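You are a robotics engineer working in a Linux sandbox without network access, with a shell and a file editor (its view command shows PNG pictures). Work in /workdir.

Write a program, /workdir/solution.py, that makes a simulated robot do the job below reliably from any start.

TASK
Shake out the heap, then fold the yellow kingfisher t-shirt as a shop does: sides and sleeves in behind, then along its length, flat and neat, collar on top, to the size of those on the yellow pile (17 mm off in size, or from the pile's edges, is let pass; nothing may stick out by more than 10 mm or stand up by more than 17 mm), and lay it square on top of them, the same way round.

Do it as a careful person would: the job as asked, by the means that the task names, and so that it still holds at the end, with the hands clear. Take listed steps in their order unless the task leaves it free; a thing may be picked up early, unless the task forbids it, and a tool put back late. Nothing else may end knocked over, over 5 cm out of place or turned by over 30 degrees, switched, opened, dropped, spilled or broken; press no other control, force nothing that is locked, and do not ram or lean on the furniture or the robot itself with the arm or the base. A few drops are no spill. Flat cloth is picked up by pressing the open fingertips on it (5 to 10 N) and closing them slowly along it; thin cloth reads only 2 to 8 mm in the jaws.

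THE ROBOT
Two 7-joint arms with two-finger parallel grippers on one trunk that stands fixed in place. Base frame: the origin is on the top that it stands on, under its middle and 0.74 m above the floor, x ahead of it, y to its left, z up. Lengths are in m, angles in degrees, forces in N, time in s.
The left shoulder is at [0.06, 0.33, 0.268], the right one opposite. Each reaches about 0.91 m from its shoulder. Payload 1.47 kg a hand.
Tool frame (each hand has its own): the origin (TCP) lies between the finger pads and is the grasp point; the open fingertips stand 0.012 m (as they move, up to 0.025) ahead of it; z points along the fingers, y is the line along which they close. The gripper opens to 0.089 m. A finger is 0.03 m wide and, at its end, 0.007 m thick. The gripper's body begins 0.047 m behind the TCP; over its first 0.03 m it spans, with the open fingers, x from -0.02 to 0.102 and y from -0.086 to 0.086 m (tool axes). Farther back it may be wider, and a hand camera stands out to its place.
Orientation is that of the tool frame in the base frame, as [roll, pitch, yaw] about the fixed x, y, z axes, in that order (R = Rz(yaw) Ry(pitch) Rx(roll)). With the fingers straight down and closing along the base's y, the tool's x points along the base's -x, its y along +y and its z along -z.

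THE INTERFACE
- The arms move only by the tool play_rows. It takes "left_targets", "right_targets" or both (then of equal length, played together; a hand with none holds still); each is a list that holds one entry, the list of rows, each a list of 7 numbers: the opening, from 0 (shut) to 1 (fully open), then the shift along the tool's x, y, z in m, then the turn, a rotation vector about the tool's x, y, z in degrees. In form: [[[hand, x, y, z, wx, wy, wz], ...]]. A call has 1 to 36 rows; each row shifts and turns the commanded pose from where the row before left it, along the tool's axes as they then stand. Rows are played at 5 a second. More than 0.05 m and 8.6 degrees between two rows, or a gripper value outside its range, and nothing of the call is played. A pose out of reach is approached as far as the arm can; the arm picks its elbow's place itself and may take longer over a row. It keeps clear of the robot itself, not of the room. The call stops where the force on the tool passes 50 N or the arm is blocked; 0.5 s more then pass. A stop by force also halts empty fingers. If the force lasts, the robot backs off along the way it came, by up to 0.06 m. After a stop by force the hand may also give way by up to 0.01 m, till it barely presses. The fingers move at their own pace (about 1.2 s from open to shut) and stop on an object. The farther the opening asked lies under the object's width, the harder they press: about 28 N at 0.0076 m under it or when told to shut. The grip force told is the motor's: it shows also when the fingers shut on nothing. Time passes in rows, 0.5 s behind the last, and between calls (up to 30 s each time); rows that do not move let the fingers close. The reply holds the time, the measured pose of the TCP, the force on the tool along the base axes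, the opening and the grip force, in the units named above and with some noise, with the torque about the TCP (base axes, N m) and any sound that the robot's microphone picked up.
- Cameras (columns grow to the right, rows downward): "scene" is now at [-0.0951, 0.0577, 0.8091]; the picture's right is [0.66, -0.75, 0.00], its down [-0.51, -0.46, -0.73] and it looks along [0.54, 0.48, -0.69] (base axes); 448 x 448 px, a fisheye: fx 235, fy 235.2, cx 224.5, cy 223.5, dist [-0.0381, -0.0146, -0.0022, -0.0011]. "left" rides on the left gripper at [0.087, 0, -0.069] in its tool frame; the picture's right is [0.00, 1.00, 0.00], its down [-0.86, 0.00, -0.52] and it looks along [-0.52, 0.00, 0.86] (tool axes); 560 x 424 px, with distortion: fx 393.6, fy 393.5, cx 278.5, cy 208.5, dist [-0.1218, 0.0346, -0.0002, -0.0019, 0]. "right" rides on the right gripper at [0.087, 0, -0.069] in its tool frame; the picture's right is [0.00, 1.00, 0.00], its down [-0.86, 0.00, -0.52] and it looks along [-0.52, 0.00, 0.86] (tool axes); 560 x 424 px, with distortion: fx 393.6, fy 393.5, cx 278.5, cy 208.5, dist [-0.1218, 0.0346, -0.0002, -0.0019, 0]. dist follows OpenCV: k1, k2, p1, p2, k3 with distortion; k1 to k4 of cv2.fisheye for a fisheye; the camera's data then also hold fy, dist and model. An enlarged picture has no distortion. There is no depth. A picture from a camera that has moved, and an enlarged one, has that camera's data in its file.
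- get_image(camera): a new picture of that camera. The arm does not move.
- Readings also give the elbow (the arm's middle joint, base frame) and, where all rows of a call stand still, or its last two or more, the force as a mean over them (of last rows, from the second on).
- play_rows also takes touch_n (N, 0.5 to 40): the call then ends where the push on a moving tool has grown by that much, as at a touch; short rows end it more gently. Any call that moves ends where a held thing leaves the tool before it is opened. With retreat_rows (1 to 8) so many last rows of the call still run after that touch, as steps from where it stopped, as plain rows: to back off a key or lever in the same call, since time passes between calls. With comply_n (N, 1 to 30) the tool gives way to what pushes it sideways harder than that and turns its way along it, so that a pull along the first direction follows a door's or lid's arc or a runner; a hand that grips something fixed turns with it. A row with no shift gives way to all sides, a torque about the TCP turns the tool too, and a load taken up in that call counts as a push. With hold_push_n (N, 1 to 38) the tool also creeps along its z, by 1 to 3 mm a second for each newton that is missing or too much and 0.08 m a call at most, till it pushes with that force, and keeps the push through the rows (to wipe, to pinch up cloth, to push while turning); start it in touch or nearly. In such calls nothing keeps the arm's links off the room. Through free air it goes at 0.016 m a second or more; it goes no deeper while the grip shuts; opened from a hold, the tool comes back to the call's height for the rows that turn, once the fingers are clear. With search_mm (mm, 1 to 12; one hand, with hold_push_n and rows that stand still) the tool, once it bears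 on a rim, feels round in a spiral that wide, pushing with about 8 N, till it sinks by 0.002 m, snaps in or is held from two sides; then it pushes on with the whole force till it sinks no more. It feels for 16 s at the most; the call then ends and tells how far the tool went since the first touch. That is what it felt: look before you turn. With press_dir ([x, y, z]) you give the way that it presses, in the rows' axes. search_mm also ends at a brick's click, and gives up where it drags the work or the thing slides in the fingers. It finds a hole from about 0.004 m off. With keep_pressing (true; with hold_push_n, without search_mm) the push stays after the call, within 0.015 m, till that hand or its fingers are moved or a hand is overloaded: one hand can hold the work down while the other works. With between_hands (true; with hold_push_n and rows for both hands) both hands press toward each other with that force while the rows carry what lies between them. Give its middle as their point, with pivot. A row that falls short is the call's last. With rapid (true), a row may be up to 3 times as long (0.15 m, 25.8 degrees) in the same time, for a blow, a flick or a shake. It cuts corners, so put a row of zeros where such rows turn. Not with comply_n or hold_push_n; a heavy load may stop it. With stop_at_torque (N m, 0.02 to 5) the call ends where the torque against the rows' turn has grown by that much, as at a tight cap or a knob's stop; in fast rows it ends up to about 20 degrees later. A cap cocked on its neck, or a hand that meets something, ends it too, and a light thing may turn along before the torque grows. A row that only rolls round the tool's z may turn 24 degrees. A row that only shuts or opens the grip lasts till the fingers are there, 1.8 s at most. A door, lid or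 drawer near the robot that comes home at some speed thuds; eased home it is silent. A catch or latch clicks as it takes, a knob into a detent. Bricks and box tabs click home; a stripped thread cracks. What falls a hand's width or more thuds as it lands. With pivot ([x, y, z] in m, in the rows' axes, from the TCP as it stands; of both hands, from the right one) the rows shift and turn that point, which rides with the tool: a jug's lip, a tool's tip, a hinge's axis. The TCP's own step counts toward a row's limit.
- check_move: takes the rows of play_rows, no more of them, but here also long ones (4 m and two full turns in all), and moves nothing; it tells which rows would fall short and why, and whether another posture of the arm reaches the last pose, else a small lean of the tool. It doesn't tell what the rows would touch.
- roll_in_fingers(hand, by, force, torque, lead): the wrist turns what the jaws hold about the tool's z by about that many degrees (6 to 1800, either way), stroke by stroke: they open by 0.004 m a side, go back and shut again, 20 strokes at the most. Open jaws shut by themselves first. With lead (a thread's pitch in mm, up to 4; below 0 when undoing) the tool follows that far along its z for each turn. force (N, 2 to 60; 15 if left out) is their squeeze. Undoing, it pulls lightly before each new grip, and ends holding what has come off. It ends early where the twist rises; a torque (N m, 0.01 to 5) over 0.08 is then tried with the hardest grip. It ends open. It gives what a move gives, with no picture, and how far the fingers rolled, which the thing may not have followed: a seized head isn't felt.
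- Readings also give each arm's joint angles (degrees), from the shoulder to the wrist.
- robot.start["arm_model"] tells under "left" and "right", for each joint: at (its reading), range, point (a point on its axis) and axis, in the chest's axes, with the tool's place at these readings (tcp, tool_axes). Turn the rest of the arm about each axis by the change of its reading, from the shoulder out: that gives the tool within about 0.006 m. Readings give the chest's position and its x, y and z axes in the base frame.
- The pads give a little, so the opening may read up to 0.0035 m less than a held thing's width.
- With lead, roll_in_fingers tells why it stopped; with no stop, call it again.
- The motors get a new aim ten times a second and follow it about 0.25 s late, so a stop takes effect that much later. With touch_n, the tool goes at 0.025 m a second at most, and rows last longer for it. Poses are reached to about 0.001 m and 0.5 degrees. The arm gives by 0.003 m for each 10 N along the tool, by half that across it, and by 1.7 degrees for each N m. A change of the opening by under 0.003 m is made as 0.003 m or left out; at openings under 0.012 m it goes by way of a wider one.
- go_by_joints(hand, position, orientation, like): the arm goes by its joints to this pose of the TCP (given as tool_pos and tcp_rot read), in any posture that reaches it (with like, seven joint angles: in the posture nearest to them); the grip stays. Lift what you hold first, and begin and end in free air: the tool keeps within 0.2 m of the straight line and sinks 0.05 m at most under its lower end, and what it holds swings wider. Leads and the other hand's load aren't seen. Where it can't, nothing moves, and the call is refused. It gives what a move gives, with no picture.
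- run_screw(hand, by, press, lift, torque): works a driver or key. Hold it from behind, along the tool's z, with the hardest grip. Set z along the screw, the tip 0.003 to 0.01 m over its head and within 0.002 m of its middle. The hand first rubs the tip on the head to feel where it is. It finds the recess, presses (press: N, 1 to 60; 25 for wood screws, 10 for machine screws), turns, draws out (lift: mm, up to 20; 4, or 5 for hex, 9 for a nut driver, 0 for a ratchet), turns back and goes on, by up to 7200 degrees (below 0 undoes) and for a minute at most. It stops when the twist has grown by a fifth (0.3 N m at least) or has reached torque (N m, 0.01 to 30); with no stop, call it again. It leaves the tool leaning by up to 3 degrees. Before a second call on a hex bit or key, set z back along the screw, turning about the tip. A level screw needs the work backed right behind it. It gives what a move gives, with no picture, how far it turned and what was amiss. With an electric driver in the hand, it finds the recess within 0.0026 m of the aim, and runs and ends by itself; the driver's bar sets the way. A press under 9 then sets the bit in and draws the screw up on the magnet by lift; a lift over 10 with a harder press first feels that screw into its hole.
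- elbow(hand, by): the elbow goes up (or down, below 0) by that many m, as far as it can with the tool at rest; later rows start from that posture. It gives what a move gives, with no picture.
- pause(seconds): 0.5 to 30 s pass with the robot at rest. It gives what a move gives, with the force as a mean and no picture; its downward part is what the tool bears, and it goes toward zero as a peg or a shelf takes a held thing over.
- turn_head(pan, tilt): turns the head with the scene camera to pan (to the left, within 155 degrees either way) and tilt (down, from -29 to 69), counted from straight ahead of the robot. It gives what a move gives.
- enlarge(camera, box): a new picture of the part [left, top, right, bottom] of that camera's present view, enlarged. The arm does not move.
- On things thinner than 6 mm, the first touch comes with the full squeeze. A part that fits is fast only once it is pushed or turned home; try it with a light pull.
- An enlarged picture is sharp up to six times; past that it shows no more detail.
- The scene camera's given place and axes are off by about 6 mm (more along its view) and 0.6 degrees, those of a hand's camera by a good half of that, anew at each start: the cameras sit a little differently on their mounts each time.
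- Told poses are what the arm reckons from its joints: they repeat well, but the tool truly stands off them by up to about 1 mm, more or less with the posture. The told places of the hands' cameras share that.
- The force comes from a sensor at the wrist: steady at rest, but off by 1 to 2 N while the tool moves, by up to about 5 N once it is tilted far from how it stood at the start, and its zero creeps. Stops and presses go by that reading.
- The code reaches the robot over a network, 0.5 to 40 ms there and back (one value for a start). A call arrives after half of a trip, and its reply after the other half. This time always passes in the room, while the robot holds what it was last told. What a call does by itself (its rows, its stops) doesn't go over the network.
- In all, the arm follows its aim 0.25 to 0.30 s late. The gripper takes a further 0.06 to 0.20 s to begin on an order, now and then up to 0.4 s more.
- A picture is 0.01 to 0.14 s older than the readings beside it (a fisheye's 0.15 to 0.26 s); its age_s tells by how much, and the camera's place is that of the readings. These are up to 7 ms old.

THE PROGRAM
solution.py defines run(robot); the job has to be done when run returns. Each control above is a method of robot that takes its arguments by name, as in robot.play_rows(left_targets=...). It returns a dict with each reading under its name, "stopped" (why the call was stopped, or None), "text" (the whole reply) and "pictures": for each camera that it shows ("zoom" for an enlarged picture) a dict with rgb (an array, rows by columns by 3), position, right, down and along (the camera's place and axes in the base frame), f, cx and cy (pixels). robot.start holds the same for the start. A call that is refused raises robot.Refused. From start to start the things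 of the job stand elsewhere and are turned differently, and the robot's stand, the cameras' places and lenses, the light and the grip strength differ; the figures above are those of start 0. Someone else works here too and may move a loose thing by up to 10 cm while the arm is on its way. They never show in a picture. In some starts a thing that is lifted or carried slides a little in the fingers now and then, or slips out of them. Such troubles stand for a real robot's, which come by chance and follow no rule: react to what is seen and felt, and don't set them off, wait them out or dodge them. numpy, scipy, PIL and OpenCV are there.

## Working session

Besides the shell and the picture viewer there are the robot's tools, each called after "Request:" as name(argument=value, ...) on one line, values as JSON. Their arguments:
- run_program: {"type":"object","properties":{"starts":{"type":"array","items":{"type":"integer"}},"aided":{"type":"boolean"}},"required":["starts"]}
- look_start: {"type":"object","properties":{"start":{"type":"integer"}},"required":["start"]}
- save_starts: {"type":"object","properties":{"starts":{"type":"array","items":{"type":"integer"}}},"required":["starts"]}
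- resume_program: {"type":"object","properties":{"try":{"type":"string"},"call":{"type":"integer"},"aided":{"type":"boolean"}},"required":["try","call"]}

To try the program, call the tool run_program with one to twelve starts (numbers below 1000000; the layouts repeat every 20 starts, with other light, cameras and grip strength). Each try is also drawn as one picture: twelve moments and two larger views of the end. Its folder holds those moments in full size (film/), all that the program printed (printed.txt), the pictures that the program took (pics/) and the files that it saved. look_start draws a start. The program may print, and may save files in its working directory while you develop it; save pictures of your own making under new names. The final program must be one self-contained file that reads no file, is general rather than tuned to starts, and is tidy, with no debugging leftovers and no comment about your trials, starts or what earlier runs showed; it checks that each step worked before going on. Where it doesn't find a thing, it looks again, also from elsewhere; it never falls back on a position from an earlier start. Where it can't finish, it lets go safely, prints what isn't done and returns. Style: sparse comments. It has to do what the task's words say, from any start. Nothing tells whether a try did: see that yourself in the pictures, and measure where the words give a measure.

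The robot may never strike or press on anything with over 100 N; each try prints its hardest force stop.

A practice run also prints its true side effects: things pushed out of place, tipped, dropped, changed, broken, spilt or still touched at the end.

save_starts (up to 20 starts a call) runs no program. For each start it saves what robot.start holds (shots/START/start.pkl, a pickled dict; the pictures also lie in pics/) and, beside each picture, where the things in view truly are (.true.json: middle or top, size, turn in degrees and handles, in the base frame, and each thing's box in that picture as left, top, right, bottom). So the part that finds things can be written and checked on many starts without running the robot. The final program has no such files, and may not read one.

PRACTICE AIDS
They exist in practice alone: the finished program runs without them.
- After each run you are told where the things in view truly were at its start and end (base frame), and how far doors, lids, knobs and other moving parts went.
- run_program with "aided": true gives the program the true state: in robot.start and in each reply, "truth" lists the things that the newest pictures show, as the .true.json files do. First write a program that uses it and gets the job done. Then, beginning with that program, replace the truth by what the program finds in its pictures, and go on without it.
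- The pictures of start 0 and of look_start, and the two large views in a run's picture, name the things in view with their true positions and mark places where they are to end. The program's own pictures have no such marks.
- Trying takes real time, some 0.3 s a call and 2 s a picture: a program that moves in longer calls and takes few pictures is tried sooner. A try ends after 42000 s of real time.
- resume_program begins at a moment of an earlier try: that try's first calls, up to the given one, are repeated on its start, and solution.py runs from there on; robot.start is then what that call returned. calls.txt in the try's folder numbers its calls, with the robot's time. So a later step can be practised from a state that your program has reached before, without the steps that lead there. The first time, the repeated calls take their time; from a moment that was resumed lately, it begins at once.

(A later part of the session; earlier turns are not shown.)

```bash
cd /workdir && cat dev/job.py
```

```text
def tip_pose(xy, z, yaw, lean=(0, 0), gap=0.0):
    """The pose that has the fingertips at this place."""
    return np.r_[np.r_[xy, z] - TIP * frame(yaw, *lean)[:, 2], yaw, lean, gap / FULL]


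def view_pose(xy, yaw):
    """The pose that has the hand's camera straight above this place."""
    lean = -20 * unit(yaw)
    return np.r_[np.r_[xy, 0.47] - frame(yaw, *lean) @ EYE, yaw, lean, 1.0]


def abreast(stations, twist):
    """Poses for hands side by side. A station: x, y, z, heading from right to left, half the span, lean ahead."""
    stations = np.array(stations, float)
    steps = [np.linspace(a, b, 2 + int(abs(b[3] - a[3]) // 25))[1:] for a, b in zip(stations, stations[1:])]
    return {h: np.array([P((x, y) + SIDE[h] * half * unit(across), z, across + 90 + SIDE[h] * twist,
                           lean * unit(across - 90), 0) for x, y, z, across, half, lean in [stations[0], *(s for part in steps for s in part)]])
            for h in HANDS}


def shoulder_pose(h, tip, axis, hang, slopes):
    """A hand at a shoulder of the folded shirt, which lies along the axis (hang 0) or hangs (hang 1).

    slopes: the angles between the fingers and the cloth while it lies and while it hangs.
    """
    s = SIDE[h]
    slope = np.interp(hang**0.85, (0, 1), slopes)
    r = rz(axis) @ about([0, 1, 0], 85 * hang) @ frame(90 * s - s * SKEW, *unit(-s * SKEW) * (90 - slope))
    lean = lean_of(r)
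    return tip_pose(tip[:2], tip[2], nearest(yaw_of(r, lean), 180 + axis - s * (90 + SKEW * (1 - hang))), lean)


def drawn_off(pose, away):
    """Poses in which the fingers open and wipe the cloth's edge flat as they leave along this heading."""
    steps = ((0.005, 0.001, 0.12), (0.01, 0.002, 0.24), (0.015, 0.003, 0.34), (0.022, 0.004, 0.34),
             (0.03, 0.009, 0.34), (0.035, 0.04, 0.34), (0.035, 0.08, 0.34))
    upright = -max(pose[4], 0)
    return [pose + np.r_[unit(away) * d, z, 0, upright * np.interp(z, (0.009, 0.08), (0, 1)), 0, grip] for d, z, grip in steps]


class Pile(collections.namedtuple("Pile", "frame length width top")):
    def clearance(self, points):
        """How far the points lie to the right of the pile's board."""
        return -self.frame.of(points)[..., 1] - self.width / 2 - BOARD_RIM

    def has_moved(self, cam):
        rim = np.array([self.frame.at(u * self.length, v * self.width) for u, v in ((-0.4, -0.5), (0.5, -0.5), (0.5, 0.5), (-0.4, 0.5))])
        share = bare_share(cam, filled(rim, -0.006) & ~filled(rim, -0.022), self.top); log("wood", cam.name, round(share, 3))
        return share > 0.22


class Folder(Bot):
    pile = cam = outline = trail = lower_half = None
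    shakes = doubted = 0
    stacked = False

    def look_down(self, xy, yaws=(90, 270, 180)):
        h = "left" if xy[1] > -0.05 else "right"
        poses = [view_pose(xy, yaw) for yaw in yaws]
        pose = max(poses, key=lambda p: min(self.plan({h: [p, p]}, (0,))[1], 0.03))
        self.park([OTHER[h]])
        self.stage({h: [pose, pose]}, (0,))
        return self.look(h)

    def tune_cameras(self):
        self.take(self.robot.turn_head(pan=0, tilt=62))
        self.park()
        self.head = self.look("scene")
        cams = [self.zoom([(x, y + d, 0) for x in (0.1, 0.55) for d in (-0.2, 0.2)]) for y in (0.15, -0.15)]
        for xy, yaw in (((0.38, -0.2), 90), ((0.42, -0.14), 270), ((0.33, 0.1), 270), ((0.36, 0.08), 90)):
            cams.append(self.look_down(xy, [yaw]))
        self.fix = calibrate(cams)

    def find_pile(self):
        def piles(cam, z):
            return [hull(o) for o in blobs(cloth_mask(cam, z), 0.01) if on_board(cam, o, z)]

        places = ([self.pile.frame.origin] if self.pile else []) + LOOKOUTS
        for xy in places:
            top = self.look_down(xy)
            found = piles(top, 0.05)
            if found and np.linalg.norm(found[0].mean(0) - xy) > 0.03:
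                top = self.look_down(found[0].mean(0))
                found = piles(top, 0.05)
            if found:
                z = height_of(top, self.look_down(found[0].mean(0) - (0, 0.12)), found[0], 0.05)
                self.pile = Pile(*folded_shirt(top, hull(top.on_plane(top.project(raised(found[0], 0.05)), z)[:, :2]), z), z)
                log("pile", self.pile.frame.origin.round(4), round(self.pile.frame.angle, 1), np.round(self.pile[1:], 4))
                return
        raise Upset("the yellow pile was not found")

    def loose_cloth(self, cam, z):
        """The camera's plan of yellow cloth other than the pile."""
        f, length, width, top = self.pile
        box = [(*f.at(u * length, v * width), h) for u in (-0.58, 0.58) for v in (-0.58, 0.58) for h in (0, top + 0.05 * self.stacked)]
        return cloth_mask(cam, z) & ~filled(hull(cam.on_plane(cam.project(box), z)[:, :2]))

    def survey(self, z=0.005):
        """Finds the shirt's outline, taking its rim to lie at height z."""
        self.park()
        self.cam = self.look("scene")
        if self.pile.has_moved(self.cam):
            self.find_pile()
            self.park()
        found = blobs(self.loose_cloth(self.cam, z))
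        if found:
            self.cam = self.zoom(raised(found[0], z))
            found = blobs(self.loose_cloth(self.cam, z))
        for xy in LOOKOUTS[::-1]:
            if not found:
                self.cam = self.look_down(xy)
                found = blobs(self.loose_cloth(self.cam, z))
        if not found:
            raise Upset("the shirt was not found")
        self.outline = found[0]
        show(self, "survey")
        return self.outline

    def has_moved(self):
        """Whether cloth shows outside the outline, unless a second survey has borne that outline out."""
        cam = self.zoom(raised(np.vstack([self.outline - 0.06, self.outline + 0.06]), 0))
        near = filled(self.outline, 0.12) & ~filled(self.outline, 0.015)
        if np.linalg.norm(self.outline.mean(0) - self.doubted) < 0.005 or not blobs(self.loose_cloth(cam, 0.005) & near, 0.0005):
            return False
        self.doubted = self.outline.mean(0)
        return True

    def pinch(self, spots, then, thick=False):
        """Takes the cloth by its edge: the inner finger holds it down while the outer one comes along the table.

        spots: hand -> the inner finger's place, the heading into the cloth and the opening. The postures are
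        chosen to suit the poses in `then`; gives the half turns of the wrists that these need.
        """
        tilts, give, rise = ((8, 12), (-0.002, 0.003), 0.003) if thick else ((3, 3), (-0.004, 0.012), 0)
        middle = np.mean([spot[0] for spot in spots.values()], 0)

        def pose(h, shut=0.0, up=0.0, deeper=0.0):
            at, inward, jaw = spots[h]
            n, gap, tilt = unit(inward), (jaw + deeper) * (1 - shut), np.interp(shut, (0, 0.75), tilts)
            z = up - 0.0014 + (gap / 2 + 0.007) * math.radians(tilt) + np.interp(shut, (0.4, 0.8), (0, rise))
            return tip_pose(at + n * (deeper - gap / 2), z, yaw[h], n * tilt, gap)

        def start(h):
            out = pose(h)[:2] - middle
            x, y = middle + out * max(1, 0.12 / np.linalg.norm(out))
            return P((x, y) if x > 0.22 else (0.22, np.clip(y, -0.12, 0.12)), 0.15, yaw[h], (0, 0), 0.4)

        yaw = {h: nearest(spots[h][1] + 90, then[h][0][3], 180) for h in spots}
        turns = self.stage({h: [start(h), pose(h, up=0.05), pose(h), *then[h]] for h in spots})
        yaw = {h: yaw[h] + turns[h] for h in spots}
        self.go({h: [pose(h, up=0.06), pose(h, up=0.035)] for h in spots})
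        if self.has_moved():
            raise Hitch("the shirt was moved")
        rest = {h: self.force(h)[2] for h in spots}
        todo = list(spots)
        for deeper in (0, 0.005, 0.011):
            self.go({h: [pose(h, 0, up, deeper) for up in (0.03, 0.016, 0.008, 0)] for h in todo}); show(self, "pressed")
            if not thick and any(self.force(h)[2] - rest[h] > 21 for h in todo):
                raise Upset("something hard lies under the fingers")
            ease = {h: np.clip((self.force(h)[2] - rest[h] - 7) / 2500, *give) for h in todo}
            for h in todo: dbg_look(self, h)
            try:
                self.play({h: [pose(h, t, ease[h], deeper) for t in np.r_[np.arange(7) / 8, 1, 1]] for h in todo})
            except Stopped:
                left = {h: 1 - self.opening(h) / (spots[h][2] + deeper) for h in todo}
                self.play({h: [pose(h, t, ease[h] + 0.002, deeper) for t in (left[h], (left[h] + 1) / 2, 1, 1)] for h in todo})
            for _ in range(2):
                dragging = [h for h in todo if self.last[h + "_grasp_force"] < (10 if self.opening(h) > 0.0035 else 3)]
                if dragging:
                    show(self, "still closing")
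                    self.play({h: [self.aim[h] + 0.0012 * UP] * 3 for h in dragging})
            show(self, "shut", True)
            todo = [h for h in todo if self.opening(h) < 0.001]
            if not todo:
                self.trail = {h: [] for h in spots}
                return turns
            log("MISS", todo)
            self.go({h: self.pose(h) + 0.03 * UP for h in todo})
        raise Hitch("the fingers did not catch the cloth")

    def holds(self, h):
        return self.grip[h] < 0.05 and self.opening(h) > 0.0004

    def carry(self, goals, turns, step=0.04, **opts):
        paths = self.route({h: np.array(g) + YAW * turns[h] for h, g in goals.items()}, step)
        try:
            self.play(paths, **opts)
        finally:
            reached = np.argmin(sum(np.linalg.norm(np.array(p)[:, :3] - self.pos(h), axis=1) for h, p in paths.items()))
            self.trail = {h: self.trail[h] + p[:reached + 1] for h, p in paths.items()}
        if not all(self.holds(h) for h in goals):
            raise Hitch("the cloth slipped out of the fingers")

    def release(self, away):
        self.trail = None
        try:
            self.go({h: drawn_off(self.aim[h], a) for h, a in away.items()})
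        except Stopped:
            self.drop()

    def let_go(self):
        """Takes what the hands still hold back the way it came, and leaves it on the table."""
        with contextlib.suppress(Upset, self.robot.Refused):
            if self.trail and self.trail["left"] and any(self.holds(h) for h in HANDS):
                self.go({h: poses[::-1] for h, poses in self.trail.items()})
        with contextlib.suppress(Upset, self.robot.Refused):
            self.drop()

    def rise(self):
        """Takes the low hands up and away from the trunk."""
        low = {h: self.pose(h) for h in HANDS if self.pos(h)[2] < 0.15}
        if low:
            self.go({h: [P(z=max(p[2], 0.1)), P((max(p[0], 0.26 + 0.3 * abs(p[1])), p[1]), 0.18, lean=(0, 0))] for h, p in low.items()})

    def drop(self):
        self.trail = None
        self.go({h: P(grip=0.36) for h in HANDS}, wait=2)
        self.rise()

    def shake_out(self, hem, kept):
        """Lifts the shirt by two ends, shakes it and lays it print up; gives where the end to take again lies."""
        above = self.look_down(self.outline.mean(0))
        self.park()
        outline = (blobs(filled(self.outline, 0.005) & cloth_mask(above, 0.008)) or [self.outline])[0]
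        ends = far_ends(outline, self.pile.clearance, hem, kept)
        thick = self.shakes > 0 and filled(outline).sum() * CELL**2 < 0.055
        spots = {h: (p + 0.02 * unit(a), a, 0.033) for h, (p, a) in zip(HANDS, ends)}
        left, right = (spots[h][0] for h in HANDS)
        half, y = max(np.linalg.norm(left - right) / 2, 0.1), -0.025

        def at(x, z, lean=0):
            return x, y, z, 90, half, lean

        lift = [(*(left + right) / 2, 0.12, nearest(heading(left - right), 75), half, 0), at(0.42, 0.5)]
        turns = self.pinch(spots, abreast(lift + [(x, y, z, 90, 0.235, lean) for x, z, lean in (OUTWARD[0], *INWARD[1:])], 0), thick)
        self.carry(abreast(lift, 0), turns, 0.048)
        slack = self.force("right")[1] - self.force("left")[1]
        while half < 0.26 and self.force("right")[1] - self.force("left")[1] < slack + 1.8:
            half += 0.015
            self.carry(abreast([at(0.42, 0.5)], 0), turns)
        show(self, "stretched %.3f" % half)
        half -= 0.012
        self.carry(abreast([at(0.42, z) for z in (0.5, 0.38, 0.5, 0.5, 0.38, 0.5, 0.5)], 0), turns, 0.13, rapid=True)
        sheet = np.array([(0.42, y + v, z) for v in (-0.1, 0.1) for z in (0.3, 0.44)])
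        share = print_share(self.zoom(sheet + (0, 0, 0.03)), sheet, tail=True); log("cuff print share", share)
        lay = OUTWARD if share > 0.002 else [(min(x + 0.07 * (self.shakes > 0), 0.58), z, lean) for x, z, lean in INWARD]
        self.carry(abreast([at(*station) for station in lay], 0), turns); show(self, "cuffs laid")
        newer = "right" if kept is None else max(HANDS, key=lambda h: np.linalg.norm(spots[h][0] - kept))
        kept = self.pos(newer)[:2]
        self.drop()
        self.shakes += 1
        return kept if self.shakes > 1 else None

    def lay_by_hem(self, f, hem_half, across):
        """Hangs the shirt by its hem and lays it face down. If the other side faces the trunk, it is laid
        sideways instead, so that the hands can change corners; then the answer is False."""
        uv = f.of(self.outline)
        uv = uv[(uv[:, 0] < 0.06) & (np.abs(uv[:, 1]) < hem_half + 0.03)]
        across = nearest(f.angle + 90, across, 180)
        spots = {}
        for h in HANDS:
            s = SIDE[h] * round(unit(across) @ f.V)
            v = edge_at(uv, s, 0.025) - s * 0.012
            spots[h] = (f.at(edge_at(uv[:, ::-1], -1, v - s * 0.006) + 0.019, v), f.angle, JAW + 0.002)
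        left, right = (spots[h][0] for h in HANDS)
        span = np.linalg.norm(left - right) / 2
        half = min(span + 0.008, HEM_HALF - 0.01)
        lift = [(*(left + right) / 2, 0.08, across, span, 0), (0.45, MIDDLE_Y, 0.5, 90, half, 10)]
        # The left cuff needs room for a finger between itself and the board.
        shy = np.clip(0.05 - self.pile.clearance((0.435, MIDDLE_Y + 0.254)), 0, 0.06); log("shy", shy)
        bed = Frame((0.135, MIDDLE_Y - 0.3 * shy), -math.degrees(0.7 * shy / 0.333))
        down = [(*bed.at(u, 0), z, bed.angle + 90, half, lean) for u, z, lean in ((0.425, 0.45, 20), (0.215, 0.24, 0), (0, 0.03, -35))]
        aside = [(0.358, y, z, 0, half, lean) for y, z, lean in ASIDE]
        turns = self.pinch(spots, abreast(lift + down + lift[1:] + (aside if abs(across - 90) < 60 else []), 90))
        self.carry(abreast(lift, 90), turns)
        self.carry(abreast([(0.45, MIDDLE_Y, z, 90, half, 10) for z in (0.58, 0.58, 0.5, 0.58, 0.5, 0.5, 0.5)], 90), turns, 0.13, rapid=True)
        sheet = np.array([(0.46, MIDDLE_Y + y, z) for y in (-0.11, 0.11) for z in (0.08, 0.42)])
        share = print_share(self.zoom(sheet), sheet); log("print share", share)
        facing = share > 0.004
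        self.carry(abreast(lift[1:] + (down if facing else aside), 90), turns); show(self, "hem laid")
        if facing:
< truncated lines 284-286 >
...f.release(dict.fromkeys(HANDS, 90))
            self.rise()
        return facing

    def lies_flat(self):
        """Whether the shirt lies spread and face down before the trunk, its hem nearest."""
        try:
            f, width, _ = body_of(self.outline, 0.22)
        except Upset:
            return False
        u, v = f.of(self.outline).T
        rim = np.minimum(np.abs(u), np.abs(np.abs(v) - width / 2))[u < 0.21]
        neck = min(u[s * v > 0.02].max(initial=0) for s in (1, -1))
        log("flat?", f.origin.round(4), round(f.angle, 1), round(width, 4), round(neck, 4), rim.max().round(4))
        shaped = (rim.max() < 0.028 and abs(width / (2 * HEM_HALF) - 1.02) < 0.05 and 1.35 < neck / (2 * HEM_HALF) < 1.47
                  and np.abs(v[u > neck - 0.008]).max() < 0.12)
        placed = (abs(f.angle) < 13 and f.origin[0] < 0.14 and abs(f.origin[1] - MIDDLE_Y) < 0.03
                  and self.pile.clearance(self.outline).min() > 0.026)
        return shaped and placed and print_share(self.cam, raised(self.outline, 0)) < 0.002

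    def spread(self):
        """Shakes the shirt out and lays it flat."""
        tries, across, kept = 4, 75, None
        for _ in range(ROUNDS):
            self.survey()
            if self.shakes and self.lies_flat():
                return
            hem = self.shakes and find_hem(self.outline)
            if hem and tries and hem[0].origin[0] > 0.16:
                with contextlib.suppress(Unreachable):
                    tries, across, kept = tries - 1, 75 if self.lay_by_hem(*hem, across) else 180, None
                    continue
            tries, across, kept = 4, 75, self.shake_out(hem, kept)
        raise Upset("the shirt could not be spread out")

    def press_sleeves(self):
        f, _, length = body_of(self.outline, 0.22)
        cloth = filled(self.outline)
        spots = ((0.089, 0.16), (0.124, 0.165), (0.159, 0.17), (0.114, 0.205), (0.144, 0.205))
        places = {h: [f.at(length - u, s * v) for u, v in spots] for h, s in SIDE.items()}
        places = {h: [p for p in ps if cloth[cells(p)] and self.pile.clearance(p) > 0.03] for h, ps in places.items()}
        self.pat({h: ps for h, ps in places.items() if ps}, {h: f.angle + 25 * s for h, s in SIDE.items()}, 0.002, 0.035)

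    def pat(self, places, angle, z, clear, lean=(0, 0), staged=False):
        """Presses the cloth down to height z at these places, the fingers side by side across the angle."""
        if not staged:
            self.stage({h: [tip_pose(ps[0], z + 0.12, angle[h] + 180, lean)] + [tip_pose(p, z, angle[h] + 180, lean) for p in ps]
                        for h, ps in places.items()})
        with contextlib.suppress(Stopped):
            self.go({h: [tip_pose(p, t, nearest(angle[h], self.pose(h)[3], 180), lean, 0.014)
                         for p in ps for t in (clear, clear - 0.001, z + 0.011, z, z, clear)] for h, ps in places.items()}, 0.045)
        self.go({h: P(z=z + 0.15) for h in places}); show(self, "patted")

    def fold_side(self, s):
        """Folds the right (-1) and then the left (1) side over, with its sleeve."""
        f, width, length = body_of(self.survey(), 0.22)
        uv = f.of(self.outline)
        # The folds spread when they are pressed flat, most where the sleeves lie.
        wanted = self.pile.width - NARROWER
        if s < 0:
            hem_v, top_v = -wanted / 2
        elif abs(width - HEM_HALF - wanted[0] / 2) > 0.025:
            raise Upset("the right side did not stay folded")
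        else:
            hem_v, top_v = wanted + (edge_at(uv, -1, 0.03, 0.02), edge_at(uv, -1, 0.37, 0.03))
        line = Frame(f.at(0.03, hem_v), heading(f.at(0.37, top_v) - f.at(0.03, hem_v)))
        log("side", s, f.origin.round(4), round(f.angle, 1), round(width, 4), round(length, 4), "line", line.at(0, 0).round(4), line.at(0.34, 0).round(4))
        v = edge_at(uv, s, 0.025) - s * 0.019
        hem = f.at(edge_at(uv[:, ::-1], -1, v) + 0.02, v)
        corner, inward, jaw = self.outline[np.argmax(uv @ (0.25, s))], f.angle - s * 60, JAW
        cuff = corner + 0.017 * unit(inward) + 0.013 * unit(inward - s * 90)
        if s * f.of(corner)[1] < edge_at(uv, s, 0.2) * s + 0.058:
            # The sleeve is curled under: it goes over as it lies, held by its rolled edge.
            corner, inward, jaw = f.at(length - 0.115, edge_at(uv, s, length - 0.115)), f.angle - s * 97, JAW + 0.006; log("CURLED")
            cuff = corner + 0.021 * unit(inward)
        log("clearance", self.pile.clearance(corner))
        if self.pile.clearance(corner) < 0.023:
            raise Upset("the sleeve lies too near the pile")
        near, far = HANDS[::s]
        droop = np.clip(length - 0.118 - f.of(corner)[0], 0, 0.025); log("droop", droop)
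        past_base = np.interp(np.linalg.norm(hem - SHOULDER[near]), (0.165, 0.195), (30, 0)); log("past base", past_base)
        spots = {near: (cuff, inward, jaw), far: (hem, f.angle - s * (90 + past_base), JAW)}
        log("   cuff", f.of(corner).round(4), "hem", f.of(hem).round(4))

        def arc(h, lean):
            at, inward, _ = spots[h]
            slack, ahead, end = (CUFF_SLACK - droop / 2, droop, 0.012 if s < 0 else 0.02) if h == near else (HEM_SLACK, 0, 0.012)
            r = s * line.of(at)[1] - slack
            skew = nearest(inward - line.angle + s * 90, 0)
            return [tip_pose(at + line.U * ahead * t - s * line.V * r * (1 - math.cos(math.pi * t)),
                             0.72 * r * math.sin(math.pi * t) + end * min(1, 2 * t) + 0.002,
                             nearest(inward + 90, 180, 180) - 2 * skew * t, s * line.V * lean * t) for t in np.arange(1, 13) / 12]

        options = [{near: arc(near, a), far: arc(far, b)} for a, b in ((25, 12), (25, 0), (12, 0), (0, 0))]
        paths = max(options, key=lambda paths: min(self.plan(paths)[1], 0.015))
        self.carry(paths, self.pinch(spots, paths), 0.048); show(self, "folded")
        self.release({h: 2 * line.angle - spots[h][1] + 180 for h in HANDS})
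        self.go({near: P(lean=(0, 0)), far: P((0.25, -0.2 * s), 0.2, lean=(0, 0))})
        self.pat({near: [line.at(length - u, -s * v) for u, v in SLEEVE_PATS]}, {near: line.angle}, 0.005 + 0.001 * s, 0.045, staged=True)

    def fold_up(self):
        """Draws the shirt out by its shoulders, folds them back onto the hem and creases the fold."""
        f, width, length = body_of(self.survey(0.003), 0.4)
        uv = f.of(self.outline)
        log("strip", f.origin.round(4), round(f.angle, 1), round(width, 4), round(length, 4), [(u, round(edge_at(uv, 1, u), 4), round(edge_at(uv, -1, u), 4)) for u in (0.02, 0.1, 0.2, 0.3, 0.35, 0.4)])
        if abs(width - self.pile.width + 0.003) > 0.015 or np.ptp(uv[:, 1]) > self.pile.width + 0.024 or length < 0.41:
            raise Upset("the sides are not folded to the pile's width")
        beyond, out = 0.031, 0.25 - f.origin[0]
        held = {h: edge_at(uv, s, length - 0.06) - s * 0.02 for h, s in SIDE.items()}
        lines = {h: min(edge_at(uv[:, ::-1], 1, v) - 0.025, length - 0.034) for h, v in held.items()}; log("lines", {h: round(length - u, 4) for h, u in lines.items()})

        def poses(g, h, stations):
            return [tip_pose(g.at(u, held[h]), z, f.angle + 180 + 90 * SIDE[h], lean * g.U) for u, z, lean in stations]

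        def over(g, h, line):
            end = length - beyond - line
            return poses(g, h, ((line - 0.03, 0.075, 0), (line - 0.1, 0.09, 5), (line - 0.25, 0.095, 10),
                                (end + 0.035, 0.1, 15), (end + 0.012, 0.06, 18), (end + 0.003, 0.035, 20), (end, 0.02, 20)))

        draw = {h: poses(f, h, ((u + 0.01, 0.02, -3), (u + out, 0.04, 0))) for h, u in lines.items()}
        g = Frame(f.at(out, 0), f.angle)
        back = {h: over(g, h, lines[h]) for h in HANDS}
        turns = self.pinch({h: (f.at(lines[h], v), f.angle + 180, 0.04) for h, v in held.items()},
                           {h: draw[h] + back[h] + drawn_off(back[h][-1], f.angle + 180)[3:4] for h in HANDS})
        self.carry(draw, turns); show(self, "drawn")
        found = blobs(self.loose_cloth(self.zoom([(*g.at(u, v), 0) for u in (-0.06, 0.3) for v in (-0.14, 0.14)]), 0.005))
        if not found or abs(g.of(found[0])[:, 0].min()) > 0.04:
            raise Upset("the shirt did not follow when it was drawn out")
        # The shirt swings toward the hand with the deeper bite; that hand has to stop short by as much.
        g = body_of(found[0], 0.2)[0]
        line, ahead = np.mean(list(lines.values())), g.U @ (self.pos("left") - self.pos("right"))[:2] / 2
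        log("hem now", g.origin, g.angle, ahead)
        self.carry({h: over(g, h, line + s * ahead) for h, s in SIDE.items()}, turns); show(self, "collar folded")
        for h in HANDS: dbg_look(self, h)
        self.release(dict.fromkeys(HANDS, g.angle + 180))
        self.rise()
        hem = g.origin
        g, _, length = body_of(self.survey(0.012), 0.17); log("before crease", g.origin, g.angle, length)
        self.lower_half = length - g.of(hem)[0]
        self.pat({"right": [g.at(length - 0.012, v) for v in (0.016, -0.016, 0.048, -0.048, 0.078, -0.078)]},
                 {"right": g.angle}, 0.006, 0.045)

    def stack(self):
        """Takes all layers beside the collar and lays the shirt on the pile."""
        self.find_pile()
        self.survey(0.01)
        self.look_down(self.outline.mean(0)); self.park()  #DBG
        f, length, width = folded_shirt(self.cam, hull(self.outline), 0.01)
        log("package", f.origin.round(4), round(f.angle, 1), round(width, 4), round(length, 4))
        if max(abs(length - self.pile.length - 0.004), abs(width - self.pile.width)) > 0.02 or abs(f.angle) > 45:
            raise Upset("the shirt is not folded like those on the pile")
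        hang = np.clip(self.lower_half - 0.035, length - 0.058, length - 0.042); log("hem behind tips", length - self.lower_half, "line", length - hang)
        half = self.pile.width / 2 - 0.023
        spots = {h: (f.at(length / 2 - hang, s * half), f.angle - SKEW * s, 0.046) for h, s in SIDE.items()}
        pile, top = self.pile.frame, self.pile.top + 0.007

        def lay(h, g, z, slopes):
            poses = [shoulder_pose(h, (*g.at(length / 2, SIDE[h] * half), top + hang + 0.035), g.angle, 1, slopes)]
            for t in np.arange(13) / 12:
                back, up = np.abs(unit(90 - 90 * t)) ** 1.2
                tip = (*g.at(length / 2 - hang * back, SIDE[h] * half), z + 0.007 + (hang - 0.012) * up)
                poses.append(shoulder_pose(h, tip, g.angle, 1 - t, slopes))
            return poses

        lift = {h: lay(h, f, 0, (80, 0))[-2::-2] for h in HANDS}
        down = {"left": lay("left", pile, top, (110, 0)), "right": lay("right", pile, top, (78, -30))}
        away = {h: pile.angle + 180 - SKEW * s for h, s in SIDE.items()}
        turns = self.pinch(spots, {h: lift[h] + down[h][1::3] + drawn_off(down[h][-1], away[h])[4:] for h in HANDS}, True)
        for h in HANDS: dbg_look(self, h)
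        self.carry(lift, turns, 0.04); show(self, "lifted")
        sheet = [(*f.at(length / 2, v), z) for v in (-0.12, 0.12) for z in (0.05, 0.32)]
        cam = self.zoom(sheet + [(*f.at(-length / 2, v), 0) for v in (-0.13, 0.13)])
        if blobs(self.loose_cloth(cam, 0) & ~filled(hull(cam.on_plane(cam.project(sheet))[:, :2]), 0.01), 0.003):
            raise Upset("the fingers did not catch all layers")
        self.carry({h: down[h][:1] * 3 for h in HANDS}, turns, 0.03)
        if self.pile.has_moved(self.zoom([(*pile.at(u, v), z) for u in (-0.15, 0.15) for v in (-0.13, 0.13) for z in (0, 0.15)])):
            raise Hitch("the pile was moved")
        self.carry(down, turns, 0.03); show(self, "laid", True)
        for h in HANDS: dbg_look(self, h)
        self.stacked = True
        self.release(away); show(self, "released", True)

    def smooth(self):
        """Pats the shirt flat on the pile, as deep as a first press shows that it gives."""
        pile, z = self.pile.frame, self.pile.top + 0.026
        self.go({"left": P(pile.at(0.03, 0.1), 0.25, lean=(0, 0)), "right": P((0.4, 0.05), 0.25, lean=(0, 0))})
        end_views(self)  #DBG
        self.park(["right"])
        poses = [tip_pose(pile.at(0.03, 0), z + up, pile.angle + 180, gap=0.014) for up in (0.12, 0.04)]
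        turn = self.stage({"left": poses})["left"]
        self.go({"left": poses[1] + YAW * turn})
        rest = self.force("left")[2]
        while self.force("left")[2] < rest + 4 and z > self.pile.top + 0.006:
            z -= 0.002
            self.go({"left": tip_pose(pile.at(0.03, 0), z, pile.angle + 180 + turn, gap=0.014)}); show(self, "felt %.3f" % z)
        self.go({"left": poses[1] + YAW * turn})
        rows = ((0.092, (0, 0.035, -0.035, 0.07, -0.07), 0), (0.055, (0.07, 0.025, -0.025, -0.07), 0), (0.018, (-0.07, -0.025, 0.025, 0.07), 0),
                (-0.02, (0.07, 0.025, -0.025, -0.07), -5), (-0.057, (-0.07, -0.035, 0.035, 0.07), -12), (-0.088, (0.07, 0.042, -0.042, -0.07), -15))
        for u, vs, lean in rows:
            self.pat({"left": [pile.at(u, v) for v in vs]}, {"left": pile.angle}, z + 0.002 - lean * 0.0002, z + 0.04, (lean, 0), lean == 0)

    def faults(self):
        """What keeps the shirt from lying square on the pile, as seen from above."""
        f, length, width, top = self.pile
        cam = self.look_down(f.origin)
        self.park()
        found = [o for o in blobs(cloth_mask(cam, top + 0.02), 0.01) if np.linalg.norm(o.mean(0) - f.origin) < 0.1]
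        if not found or blobs(self.loose_cloth(self.look("scene"), 0.005)):
            return ["the shirt does not lie on the pile"]
        uv = f.of(found[0])
        over = np.r_[uv.max(0), -uv.min(0)] - np.array([length, width] * 2) / 2; log("over", over.round(4), print_share(cam, raised(found[0], top + 0.02)))
        return ["the shirt is not square with the pile's edges"] * int(np.abs(over).max() > 0.017)

    def fold_and_stack(self):
        """After a hitch that left the shirt as it was, that step is done again; after other upsets, all of them."""
        steps = [self.spread, self.press_sleeves, lambda: self.fold_side(-1), lambda: self.fold_side(1), self.fold_up, self.stack]
        step = upsets = 0
        step = self.first  #DBG
        while not self.stacked:
            if step > self.final: return  #DBG
            dump(self, "before %s clock %.1f" % (NAMES[step], self.last["clock"]))  #DBG
            try:
                steps[step]()
                step, self.shunned = step + 1, []
            except (Upset, self.robot.Refused) as why:
                log("UPSET in", NAMES[step], why); show(self, "upset", True); dbg_look(self, "scene")
                upsets += 1
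                if upsets > RETRIES:
                    raise
                before = self.outline
                self.let_go()
                if not (isinstance(why, Hitch) and step and same_shape(before, self.survey())):
                    step = 0
```

```bash
cd /workdir && cat dev/base.py dev/arm.py
```

```text
import collections
import contextlib
import copy
import itertools
import math
import numpy as np
import cv2
from scipy import ndimage
from scipy.optimize import least_squares
from scipy.spatial import cKDTree
from scipy.spatial.transform import Rotation as Rot

HANDS = ("left", "right")
SIDE = {"left": 1, "right": -1}
SHOULDER = {"left": np.array([0.06, 0.33]), "right": np.array([0.06, -0.33])}
WALL_X = -0.115
TIP = 0.025
FULL = 0.0887
EYE = np.array([0.087, 0, -0.069])
EYE_AXES = np.array([[0, 1, 0], [-0.856, 0, -0.517], [-0.517, 0, 0.856]])
DOWN = np.diag([-1.0, 1.0, -1.0])
HEM_HALF = 0.158
OTHER = {"left": "right", "right": "left"}
JAW = 0.03
MIDDLE_Y = -0.012
CUFF_SLACK, HEM_SLACK = 0.004, -0.002
NARROWER = np.array([0.006, 0.011])
SKEW = 18
RETRIES, ROUNDS = 8, 16
BOARD_RIM = 0.052
LOOKOUTS = [(0.35, 0.41), (0.35, 0.65), (0.38, -0.2), (0.36, 0.1)]
OUTWARD = [(0.26, 0.47, -20), (0.25, 0.38, -20), (0.38, 0.26, -10), (0.53, 0.19, 0), (0.49, 0.12, 0), (0.45, 0.04, 0)]
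INWARD = [(0.58, 0.42, 10), (0.58, 0.3, 10), (0.4, 0.2, -10), (0.23, 0.2, -28), (0.25, 0.04, -25)]
ASIDE = [(-0.13, 0.46, 40), (-0.125, 0.33, 28), (-0.06, 0.2, 15), (0.04, 0.09, 5), (0.118, 0.042, 0)]
SLEEVE_PATS = [(0.099, 0.022), (0.134, 0.022), (0.169, 0.022), (0.119, 0.067), (0.154, 0.067), (0.189, 0.067), (0.139, 0.112), (0.174, 0.112)]
UP, YAW = np.eye(7)[2:4]


class Upset(Exception):
    """A step did not go as it should have."""


class Unreachable(Upset):
    """No posture of the arms suits a move."""


class Hitch(Upset):
    """An upset that may have left the shirt as it was."""


class Stopped(Hitch):
    """A move ended early."""


def rz(deg):
    return Rot.from_euler("z", deg, degrees=True).as_matrix()


def about(axis, deg):
    axis = np.asarray(axis, float)
    return Rot.from_rotvec(axis / np.linalg.norm(axis) * math.radians(deg)).as_matrix()


def frame(yaw, lean_x=0.0, lean_y=0.0):
    """Tool axes: fingers down and turned by yaw, then swung toward +x and +y by the leans."""
    return Rot.from_rotvec([lean_y, -lean_x, 0], degrees=True).as_matrix() @ rz(yaw) @ DOWN


def unit(deg):
    return np.array([math.cos(math.radians(deg)), math.sin(math.radians(deg))])


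def heading(v):
    return math.degrees(math.atan2(v[1], v[0]))


def lean_of(r):
    z = r[:, 2]
    return z[:2] / max(np.hypot(z[0], z[1]), 1e-9) * math.degrees(math.acos(np.clip(-z[2], -1, 1)))


def yaw_of(r, lean):
    return heading(-((frame(0, *lean) @ DOWN).T @ r[:, 0]))


def nearest(angle, to, period=360.0):
    return angle + period * round((to - angle) / period)


class Cam:
    def __init__(self, pic, name, opening=0.0):
        self.name = name
        self.rgb = np.asarray(pic["rgb"])
        self.pos = np.array(pic["position"], float)
        u, _, vt = np.linalg.svd(np.array([pic["right"], pic["down"], pic["along"]], float))
        self.R = u @ vt
        self.f = np.array([pic["f"], pic.get("fy", pic["f"])], float)
        self.c = np.array([pic["cx"], pic["cy"]], float)
        self.model = pic.get("model")
        self.dist = np.array(pic.get("dist", [0] * 5), float)
        self.clear = np.ones(self.rgb.shape[:2], np.uint8)
        if name != "scene":
            self.hide_fingers(opening)

    def hide_fingers(self, opening):
        tip = TIP - 0.013 * (opening / FULL) ** 3 + 0.003
        for s in (1, -1):
            box = [[x, s * (opening / 2 + y), z] for x in (-0.03, 0.017)
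                   for y, z in ((-0.003, tip), (0.011, tip), (-0.003, -0.035), (0.035, -0.02), (0.045, -0.035))]
            px = self.project(self.pos + (np.array(box) - EYE) @ EYE_AXES.T @ self.R)
            cv2.fillConvexPoly(self.clear, cv2.convexHull(px.round().astype(np.int32)), 0)

    def corrected(self, fix):
        """fix: shift (m) and turn (rad) of the mount, in camera axes for a hand and base axes for the head."""
        axes = np.eye(3) if self.name == "scene" else self.R.T
        cam = copy.copy(self)
        cam.pos = self.pos + axes @ fix[:3]
        cam.R = self.R @ Rot.from_rotvec(axes @ fix[3:]).as_matrix().T
        return cam

    def project(self, pts):
        q = (np.asarray(pts, float) - self.pos) @ self.R.T
        k = self.dist
        z = np.maximum(q[..., 2], 1e-6)
        x, y = q[..., 0] / z, q[..., 1] / z
        r2 = x * x + y * y
        if self.model == "fisheye":
            r = np.sqrt(r2) + 1e-12
            t = np.arctan(r)
            s = t * (1 + k[0] * t**2 + k[1] * t**4 + k[2] * t**6 + k[3] * t**8) / r
            u, v = x * s, y * s
        else:
            r2 = np.minimum(r2, 2.0)
            s = 1 + k[0] * r2 + k[1] * r2**2 + k[4] * r2**3
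            u = x * s + 2 * k[2] * x * y + k[3] * (r2 + 2 * x * x)
            v = y * s + k[2] * (r2 + 2 * y * y) + 2 * k[3] * x * y
        return np.stack([u, v], -1) * self.f + self.c

    def rays(self, px):
        px = np.asarray(px, float).reshape(-1, 1, 2)
        K = np.array([[self.f[0], 0, self.c[0]], [0, self.f[1], self.c[1]], [0, 0, 1]])
        if self.model == "fisheye":
            n = cv2.fisheye.undistortPoints(px, K, self.dist[:4])
        else:
            n = cv2.undistortPointsIter(px, K, self.dist, None, None, (3, 20, 1e-9))
        d = np.c_[n.reshape(-1, 2), np.ones(len(px))] @ self.R
        return d / np.linalg.norm(d, axis=1, keepdims=True)

    def on_plane(self, px, z=0.0):
        d = self.rays(px)
        return self.pos + d * ((z - self.pos[2]) / d[:, 2])[:, None]


class Bot:
    """A hand's pose is [x, y, z, yaw, lean_x, lean_y, grip]; its yaw runs on without wrapping."""

    def __init__(self, robot):
        self.robot = robot
        self.last = dict(robot.start)
        chest = np.array(self.last["chest position"], float)
        self.arms = {h: Arm(h, self.last.get("arm_model", MODEL)[h], chest) for h in HANDS}
        self.grip, self.aim, self.head = {}, {}, None
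        self.twists, self.shunned = dict.fromkeys(HANDS, np.inf), []
        self.fix = {name: np.zeros(6) for name in ("scene", *HANDS)}
        for h in HANDS:
            g = self.opening(h) / FULL
            self.grip[h] = min(g, 1.0) if g > 0.2 else 0.0

    def pos(self, h):
        return np.array(self.last[h + "_tool_pos"], float)

    def rot(self, h):
        return Rot.from_euler("xyz", self.last[h + "_tcp_rot"], degrees=True).as_matrix()

    def force(self, h):
        return np.array(self.last[h + "_ft_force"], float)

    def opening(self, h):
        return float(self.last[h + "_opening"])

    def pose(self, h):
        """Where the hand is; while it is pushed off its aim, that aim."""
        aim = self.aim.get(h)
        if aim is not None and np.linalg.norm(self.force(h)) > 2 and np.linalg.norm(aim[:3] - self.pos(h)) < 0.01:
            return aim.copy()
        p, r = self.pos(h), self.rot(h)
        lean = lean_of(r)
        mid = heading(p[:2] - SHOULDER[h]) + 180 + SIDE[h] * self.last[h + "_joint angles"][6]
        return np.array([*p, nearest(yaw_of(r, lean), mid), *lean, self.grip[h]])

    def take(self, reply):
        self.last.update(reply)
        return reply

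    def play(self, paths, **opts):
        """paths: hand -> poses, one a row."""
        n = max(map(len, paths.values()))
        paths = {h: [self.pose(h), *p] + [p[-1]] * (n - len(p)) for h, p in paths.items()}
        for h, path in paths.items():
            elbow = self.arms[h].follow(np.array([self.last[h + "_joint angles"]]), path, [0])[1][0, :, Arm.ELBOW, 0]
            if elbow.min() < min(WALL_X - 0.01, elbow[0] - 0.003):
                log("ELBOW", h, elbow.round(3))
                raise Upset("the elbow would come too near the wall")
        for i in range(0, n, 36):
            args = {}
            for h, path in paths.items():
                rows = []
                for a, b in zip(path[i:i + 36], path[i + 1:i + 37]):
                    r = frame(*a[3:6])
                    turn = Rot.from_matrix(r.T @ frame(*b[3:6])).as_rotvec(degrees=True)
                    rows.append([float(v) for v in (np.clip(b[6], 0, 1), *r.T @ (b[:3] - a[:3]), *turn)])
                args[h + "_targets"] = [rows]
                self.grip[h], self.aim[h] = rows[-1][0], np.array(b)
            reply = self.take(self.robot.play_rows(**args, **opts))
            short = max(np.linalg.norm(self.aim[h][:3] - self.pos(h)) for h in paths)
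            if short > 0.008 and not reply["stopped"]: log("SHORT", round(short, 3), [l for l in reply["text"].split("\n") if "reach" in l])  #DBG
            if reply["stopped"] or short > 0.025:
                self.aim = {}
                if "blocked" in (reply["stopped"] or "blocked"):
                    self.shunned.append(dict(self.twists))
                log("STOPPED", reply["text"])
                raise Stopped(f"a move ended early ({reply['stopped'] or 'it fell short'})")

    def route(self, goals, step=0.048, turn=8.2, start=None):
        """Rows through the goals (hand -> pose or list of poses; nan keeps a value), the hands in step."""
        goals = {h: np.atleast_2d(np.array(g, float)) for h, g in goals.items()}
        now = start or {h: self.pose(h) for h in goals}
        paths = {h: [] for h in goals}
        for k in range(max(map(len, goals.values()))):
            nxt, n = {}, 1
            for h, g in goals.items():
                g = g[min(k, len(g) - 1)]
                nxt[h] = np.where(np.isnan(g), now[h], g)
                d = nxt[h] - now[h]
                swing = math.hypot(abs(d[3]) + 0.3 * np.hypot(d[4], d[5]) * (abs(d[3]) > 5), np.hypot(d[4], d[5]))
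                n = max(n, math.ceil(np.linalg.norm(d[:3]) / step), math.ceil(swing / turn))
            for h in goals:
                paths[h] += [now[h] + (nxt[h] - now[h]) * t / n for t in range(1, n + 1)]
            now = nxt
        return paths

    def go(self, goals, step=0.048, turn=8.2, wait=0, **opts):
        paths = self.route(goals, step, turn)
        self.play({h: p + [p[-1]] * wait for h, p in paths.items()}, **opts)

    def jump(self, h, pose, q):
        angles = Rot.from_matrix(frame(*pose[3:6])).as_euler("xyz", degrees=True)
        return self.take(self.robot.go_by_joints(hand=h, position=pose[:3].tolist(), orientation=angles.tolist(),
                                                 like=np.asarray(q, float).tolist()))

    def plan(self, goals, flips=(0, 180)):
        goals = {h: np.array(g, float) for h, g in goals.items()}
        rows = self.route(goals, 0.04, 10, start={h: g[0] for h, g in goals.items()})
        rows = {h: [goals[h][0]] + r for h, r in rows.items()}
        return choose_postures(self.arms, rows, flips, self.shunned)

    def jumps(self, places):
        """places: hand -> pose and posture. Each arm goes by its joints as soon as the other is out of its way."""
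        todo = list(places) * 2
        while todo:
            h = todo.pop(0)
            try:
                self.jump(h, *places[h])
                todo = [k for k in todo if k != h]
            except self.robot.Refused as why:
                log("REFUSED", h, why)
                if h not in todo:
                    self.go({h: places[h][0]})

    def stage(self, goals, flips=(0, 180)):
        """Goes to the first of the goals in postures that suit them all; gives the turn to add to their yaws."""
        choice, room = self.plan(goals, flips)
        log("stage room %.3f" % room, {h: (q.round().tolist(), t) for h, (q, t) in choice.items()})
        if room < -0.02:
            raise Unreachable("the shirt lies out of the arms' reach")
        self.twists = {h: choice[h][0][2] if h in choice else np.inf for h in HANDS}
        self.jumps({h: (goals[h][0] + YAW * turn, q) for h, (q, turn) in choice.items()})
        return {h: 180 * round((self.pose(h)[3] - goals[h][0][3]) / 180) for h in goals}

    def park(self, hands=HANDS):
        rest = {h: P([0.40, 0.47 * SIDE[h]], 0.3, 180, (0, 0)) for h in hands}
        away = [h for h in hands if np.linalg.norm(self.pos(h) - rest[h][:3]) > 0.02]
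        away.sort(key=lambda h: -SIDE[h] * self.pos(h)[1])
        self.jumps({h: (rest[h], [-22, -20, 0, 125, 0, 75, -22]) for h in away})

    def look(self, name):
        pic = self.robot.get_image(camera=name)["pictures"][name]
        return Cam(pic, name, self.opening(name) if name in HANDS else 0).corrected(self.fix[name])

    def zoom(self, points):
        """The head camera's enlarged picture of these places."""
        px = self.head.corrected(self.fix["scene"]).project(points)
        full = min(self.head.rgb.shape[:2])
        size = np.clip(np.ptp(px, axis=0).max() + 16, full / 5, full)
        corner = np.clip((px.min(0) + px.max(0) - size) / 2, 0, full - size)
        box = [int(c) for c in (*corner, *corner + size)]
        return Cam(self.robot.enlarge(camera="scene", box=box)["pictures"]["zoom"], "scene").corrected(self.fix["scene"])


def P(xy=(np.nan, np.nan), z=np.nan, yaw=np.nan, lean=(np.nan, np.nan), grip=np.nan):
    return np.array([xy[0], xy[1], z, yaw, lean[0], lean[1], grip], float)


class Arm:
    """Kinematics of one arm, for many postures at once."""

    # Balls that stand for the shoulder's side lobe, the upper arm, the forearm, the hand and its camera.
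    RADII = np.array([.05, .04, .07, .07, .06, .06, .06, .055, .05, .05, .05, .05, .05, .05, .05, .045, .03, .025])
    ELBOW, HAND = 5, 10

    def __init__(self, hand, model, chest):
        self.hand = hand
        self.at = np.array(model["at"], float)
        self.range = np.array(model["range"], float)
        self.point = np.array(model["point"], float) + chest
        self.axis = np.array(model["axis"], float)
        self.axis /= np.linalg.norm(self.axis, axis=1, keepdims=True)
        self.tcp = np.array(model["tcp"], float) + chest
        self.tool = np.array(model["tool_axes"], float).T

    def forward(self, q):
        n = len(q)
        turns = Rot.from_rotvec((np.radians(q - self.at)[..., None] * self.axis).reshape(-1, 3))
        turns = turns.as_matrix().reshape(n, 7, 3, 3)
        r, t = np.tile(np.eye(3), (n, 1, 1)), np.zeros((n, 3))
        points, axes = [], []
        for i in range(7):
            points.append(r @ self.point[i] + t)
            axes.append(r @ self.axis[i])
            r = r @ turns[:, i]
            t = points[-1] - r @ self.point[i]
        return r @ self.tcp + t, r @ self.tool, np.stack(points, 1), np.stack(axes, 1)

    def toward(self, q, pos, rot, steps, free=1.0):
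        for _ in range(steps):
            p, r, points, axes = self.forward(q)
            err = np.c_[pos - p, Rot.from_matrix(rot @ r.transpose(0, 2, 1)).as_rotvec()]
            jt = np.concatenate([np.cross(axes, p[:, None] - points), axes], 2) * np.reshape(free, (-1, 1))
            dq = (jt @ np.linalg.solve(jt.transpose(0, 2, 1) @ jt + 1e-5 * np.eye(6), err[..., None]))[..., 0]
            q = q + np.degrees(dq / np.maximum(1, np.abs(dq).max(1, keepdims=True) / 0.3))
        return q, np.linalg.norm(err[:, :3], axis=1) + 0.2 * np.linalg.norm(err[:, 3:], axis=1)

    def postures(self, pose, yaws, twists):
        s, az = SIDE[self.hand], heading(pose[:2] - SHOULDER[self.hand])
        q = np.array([[-s * az - t, -10, t, 125, 0, 60, s * (y - az - 180)] for y, t in zip(yaws, twists)])
        rot = np.array([frame(y, *pose[4:6]) for y in yaws])
        return self.toward(q, pose[:3], rot, 25, [1, 1, 0, 1, 1, 1, 1])[0]

    def balls(self, q):
        p, r, j, axes = self.forward(q)
        z = r[:, :, 2]
        upper = [j[:, 1] + t * (j[:, 3] - j[:, 1]) for t in (0, .33, .66, 1)]
        lobe = [c + .03 * axes[:, 1] for c in upper[:2]]
        fore = [j[:, 3] + t * (j[:, 5] - j[:, 3]) for t in (.25, .5, .75, 1)]
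        hand = [p - d * z for d in (.27, .23, .19, .15, .11, .07, .02)]
        return np.stack(lobe + upper + fore + hand + [p + r @ [.087, 0, -.069]], 1)

    def follow(self, q, rows, flips):
        """Least room (m) that each posture has left along the rows, and where its links pass."""
        room, track = np.full(len(q), 1.0), []
        spin = np.array([rz(-f) for f in flips])
        for row in rows:
            q, miss = self.toward(q, row[:3], frame(*row[3:6]) @ spin, 3)
            c = self.balls(q)
            joints = np.minimum(q - self.range[:, 0], self.range[:, 1] - q).min(1)
            base = (np.linalg.norm(c[..., :2] - SHOULDER[self.hand], axis=2) - self.RADII)[:, self.HAND:] - 0.07
            room = np.min([
                room, 0.1 - 10 * miss, 0.002 * (joints - 4), 0.003 * (q[:, 3] - 22), 0.003 * (np.abs(q[:, 5]) - 6),
                c[:, self.ELBOW, 0] - WALL_X, c[:, self.ELBOW, 2] - 0.3, c[:, -1, 2] - 0.02, base.min(1),
                (np.linalg.norm(c[..., :2], axis=2) - self.RADII).min(1) - 0.04], 0)
            track.append(c)
        return room, np.stack(track, 1)
```

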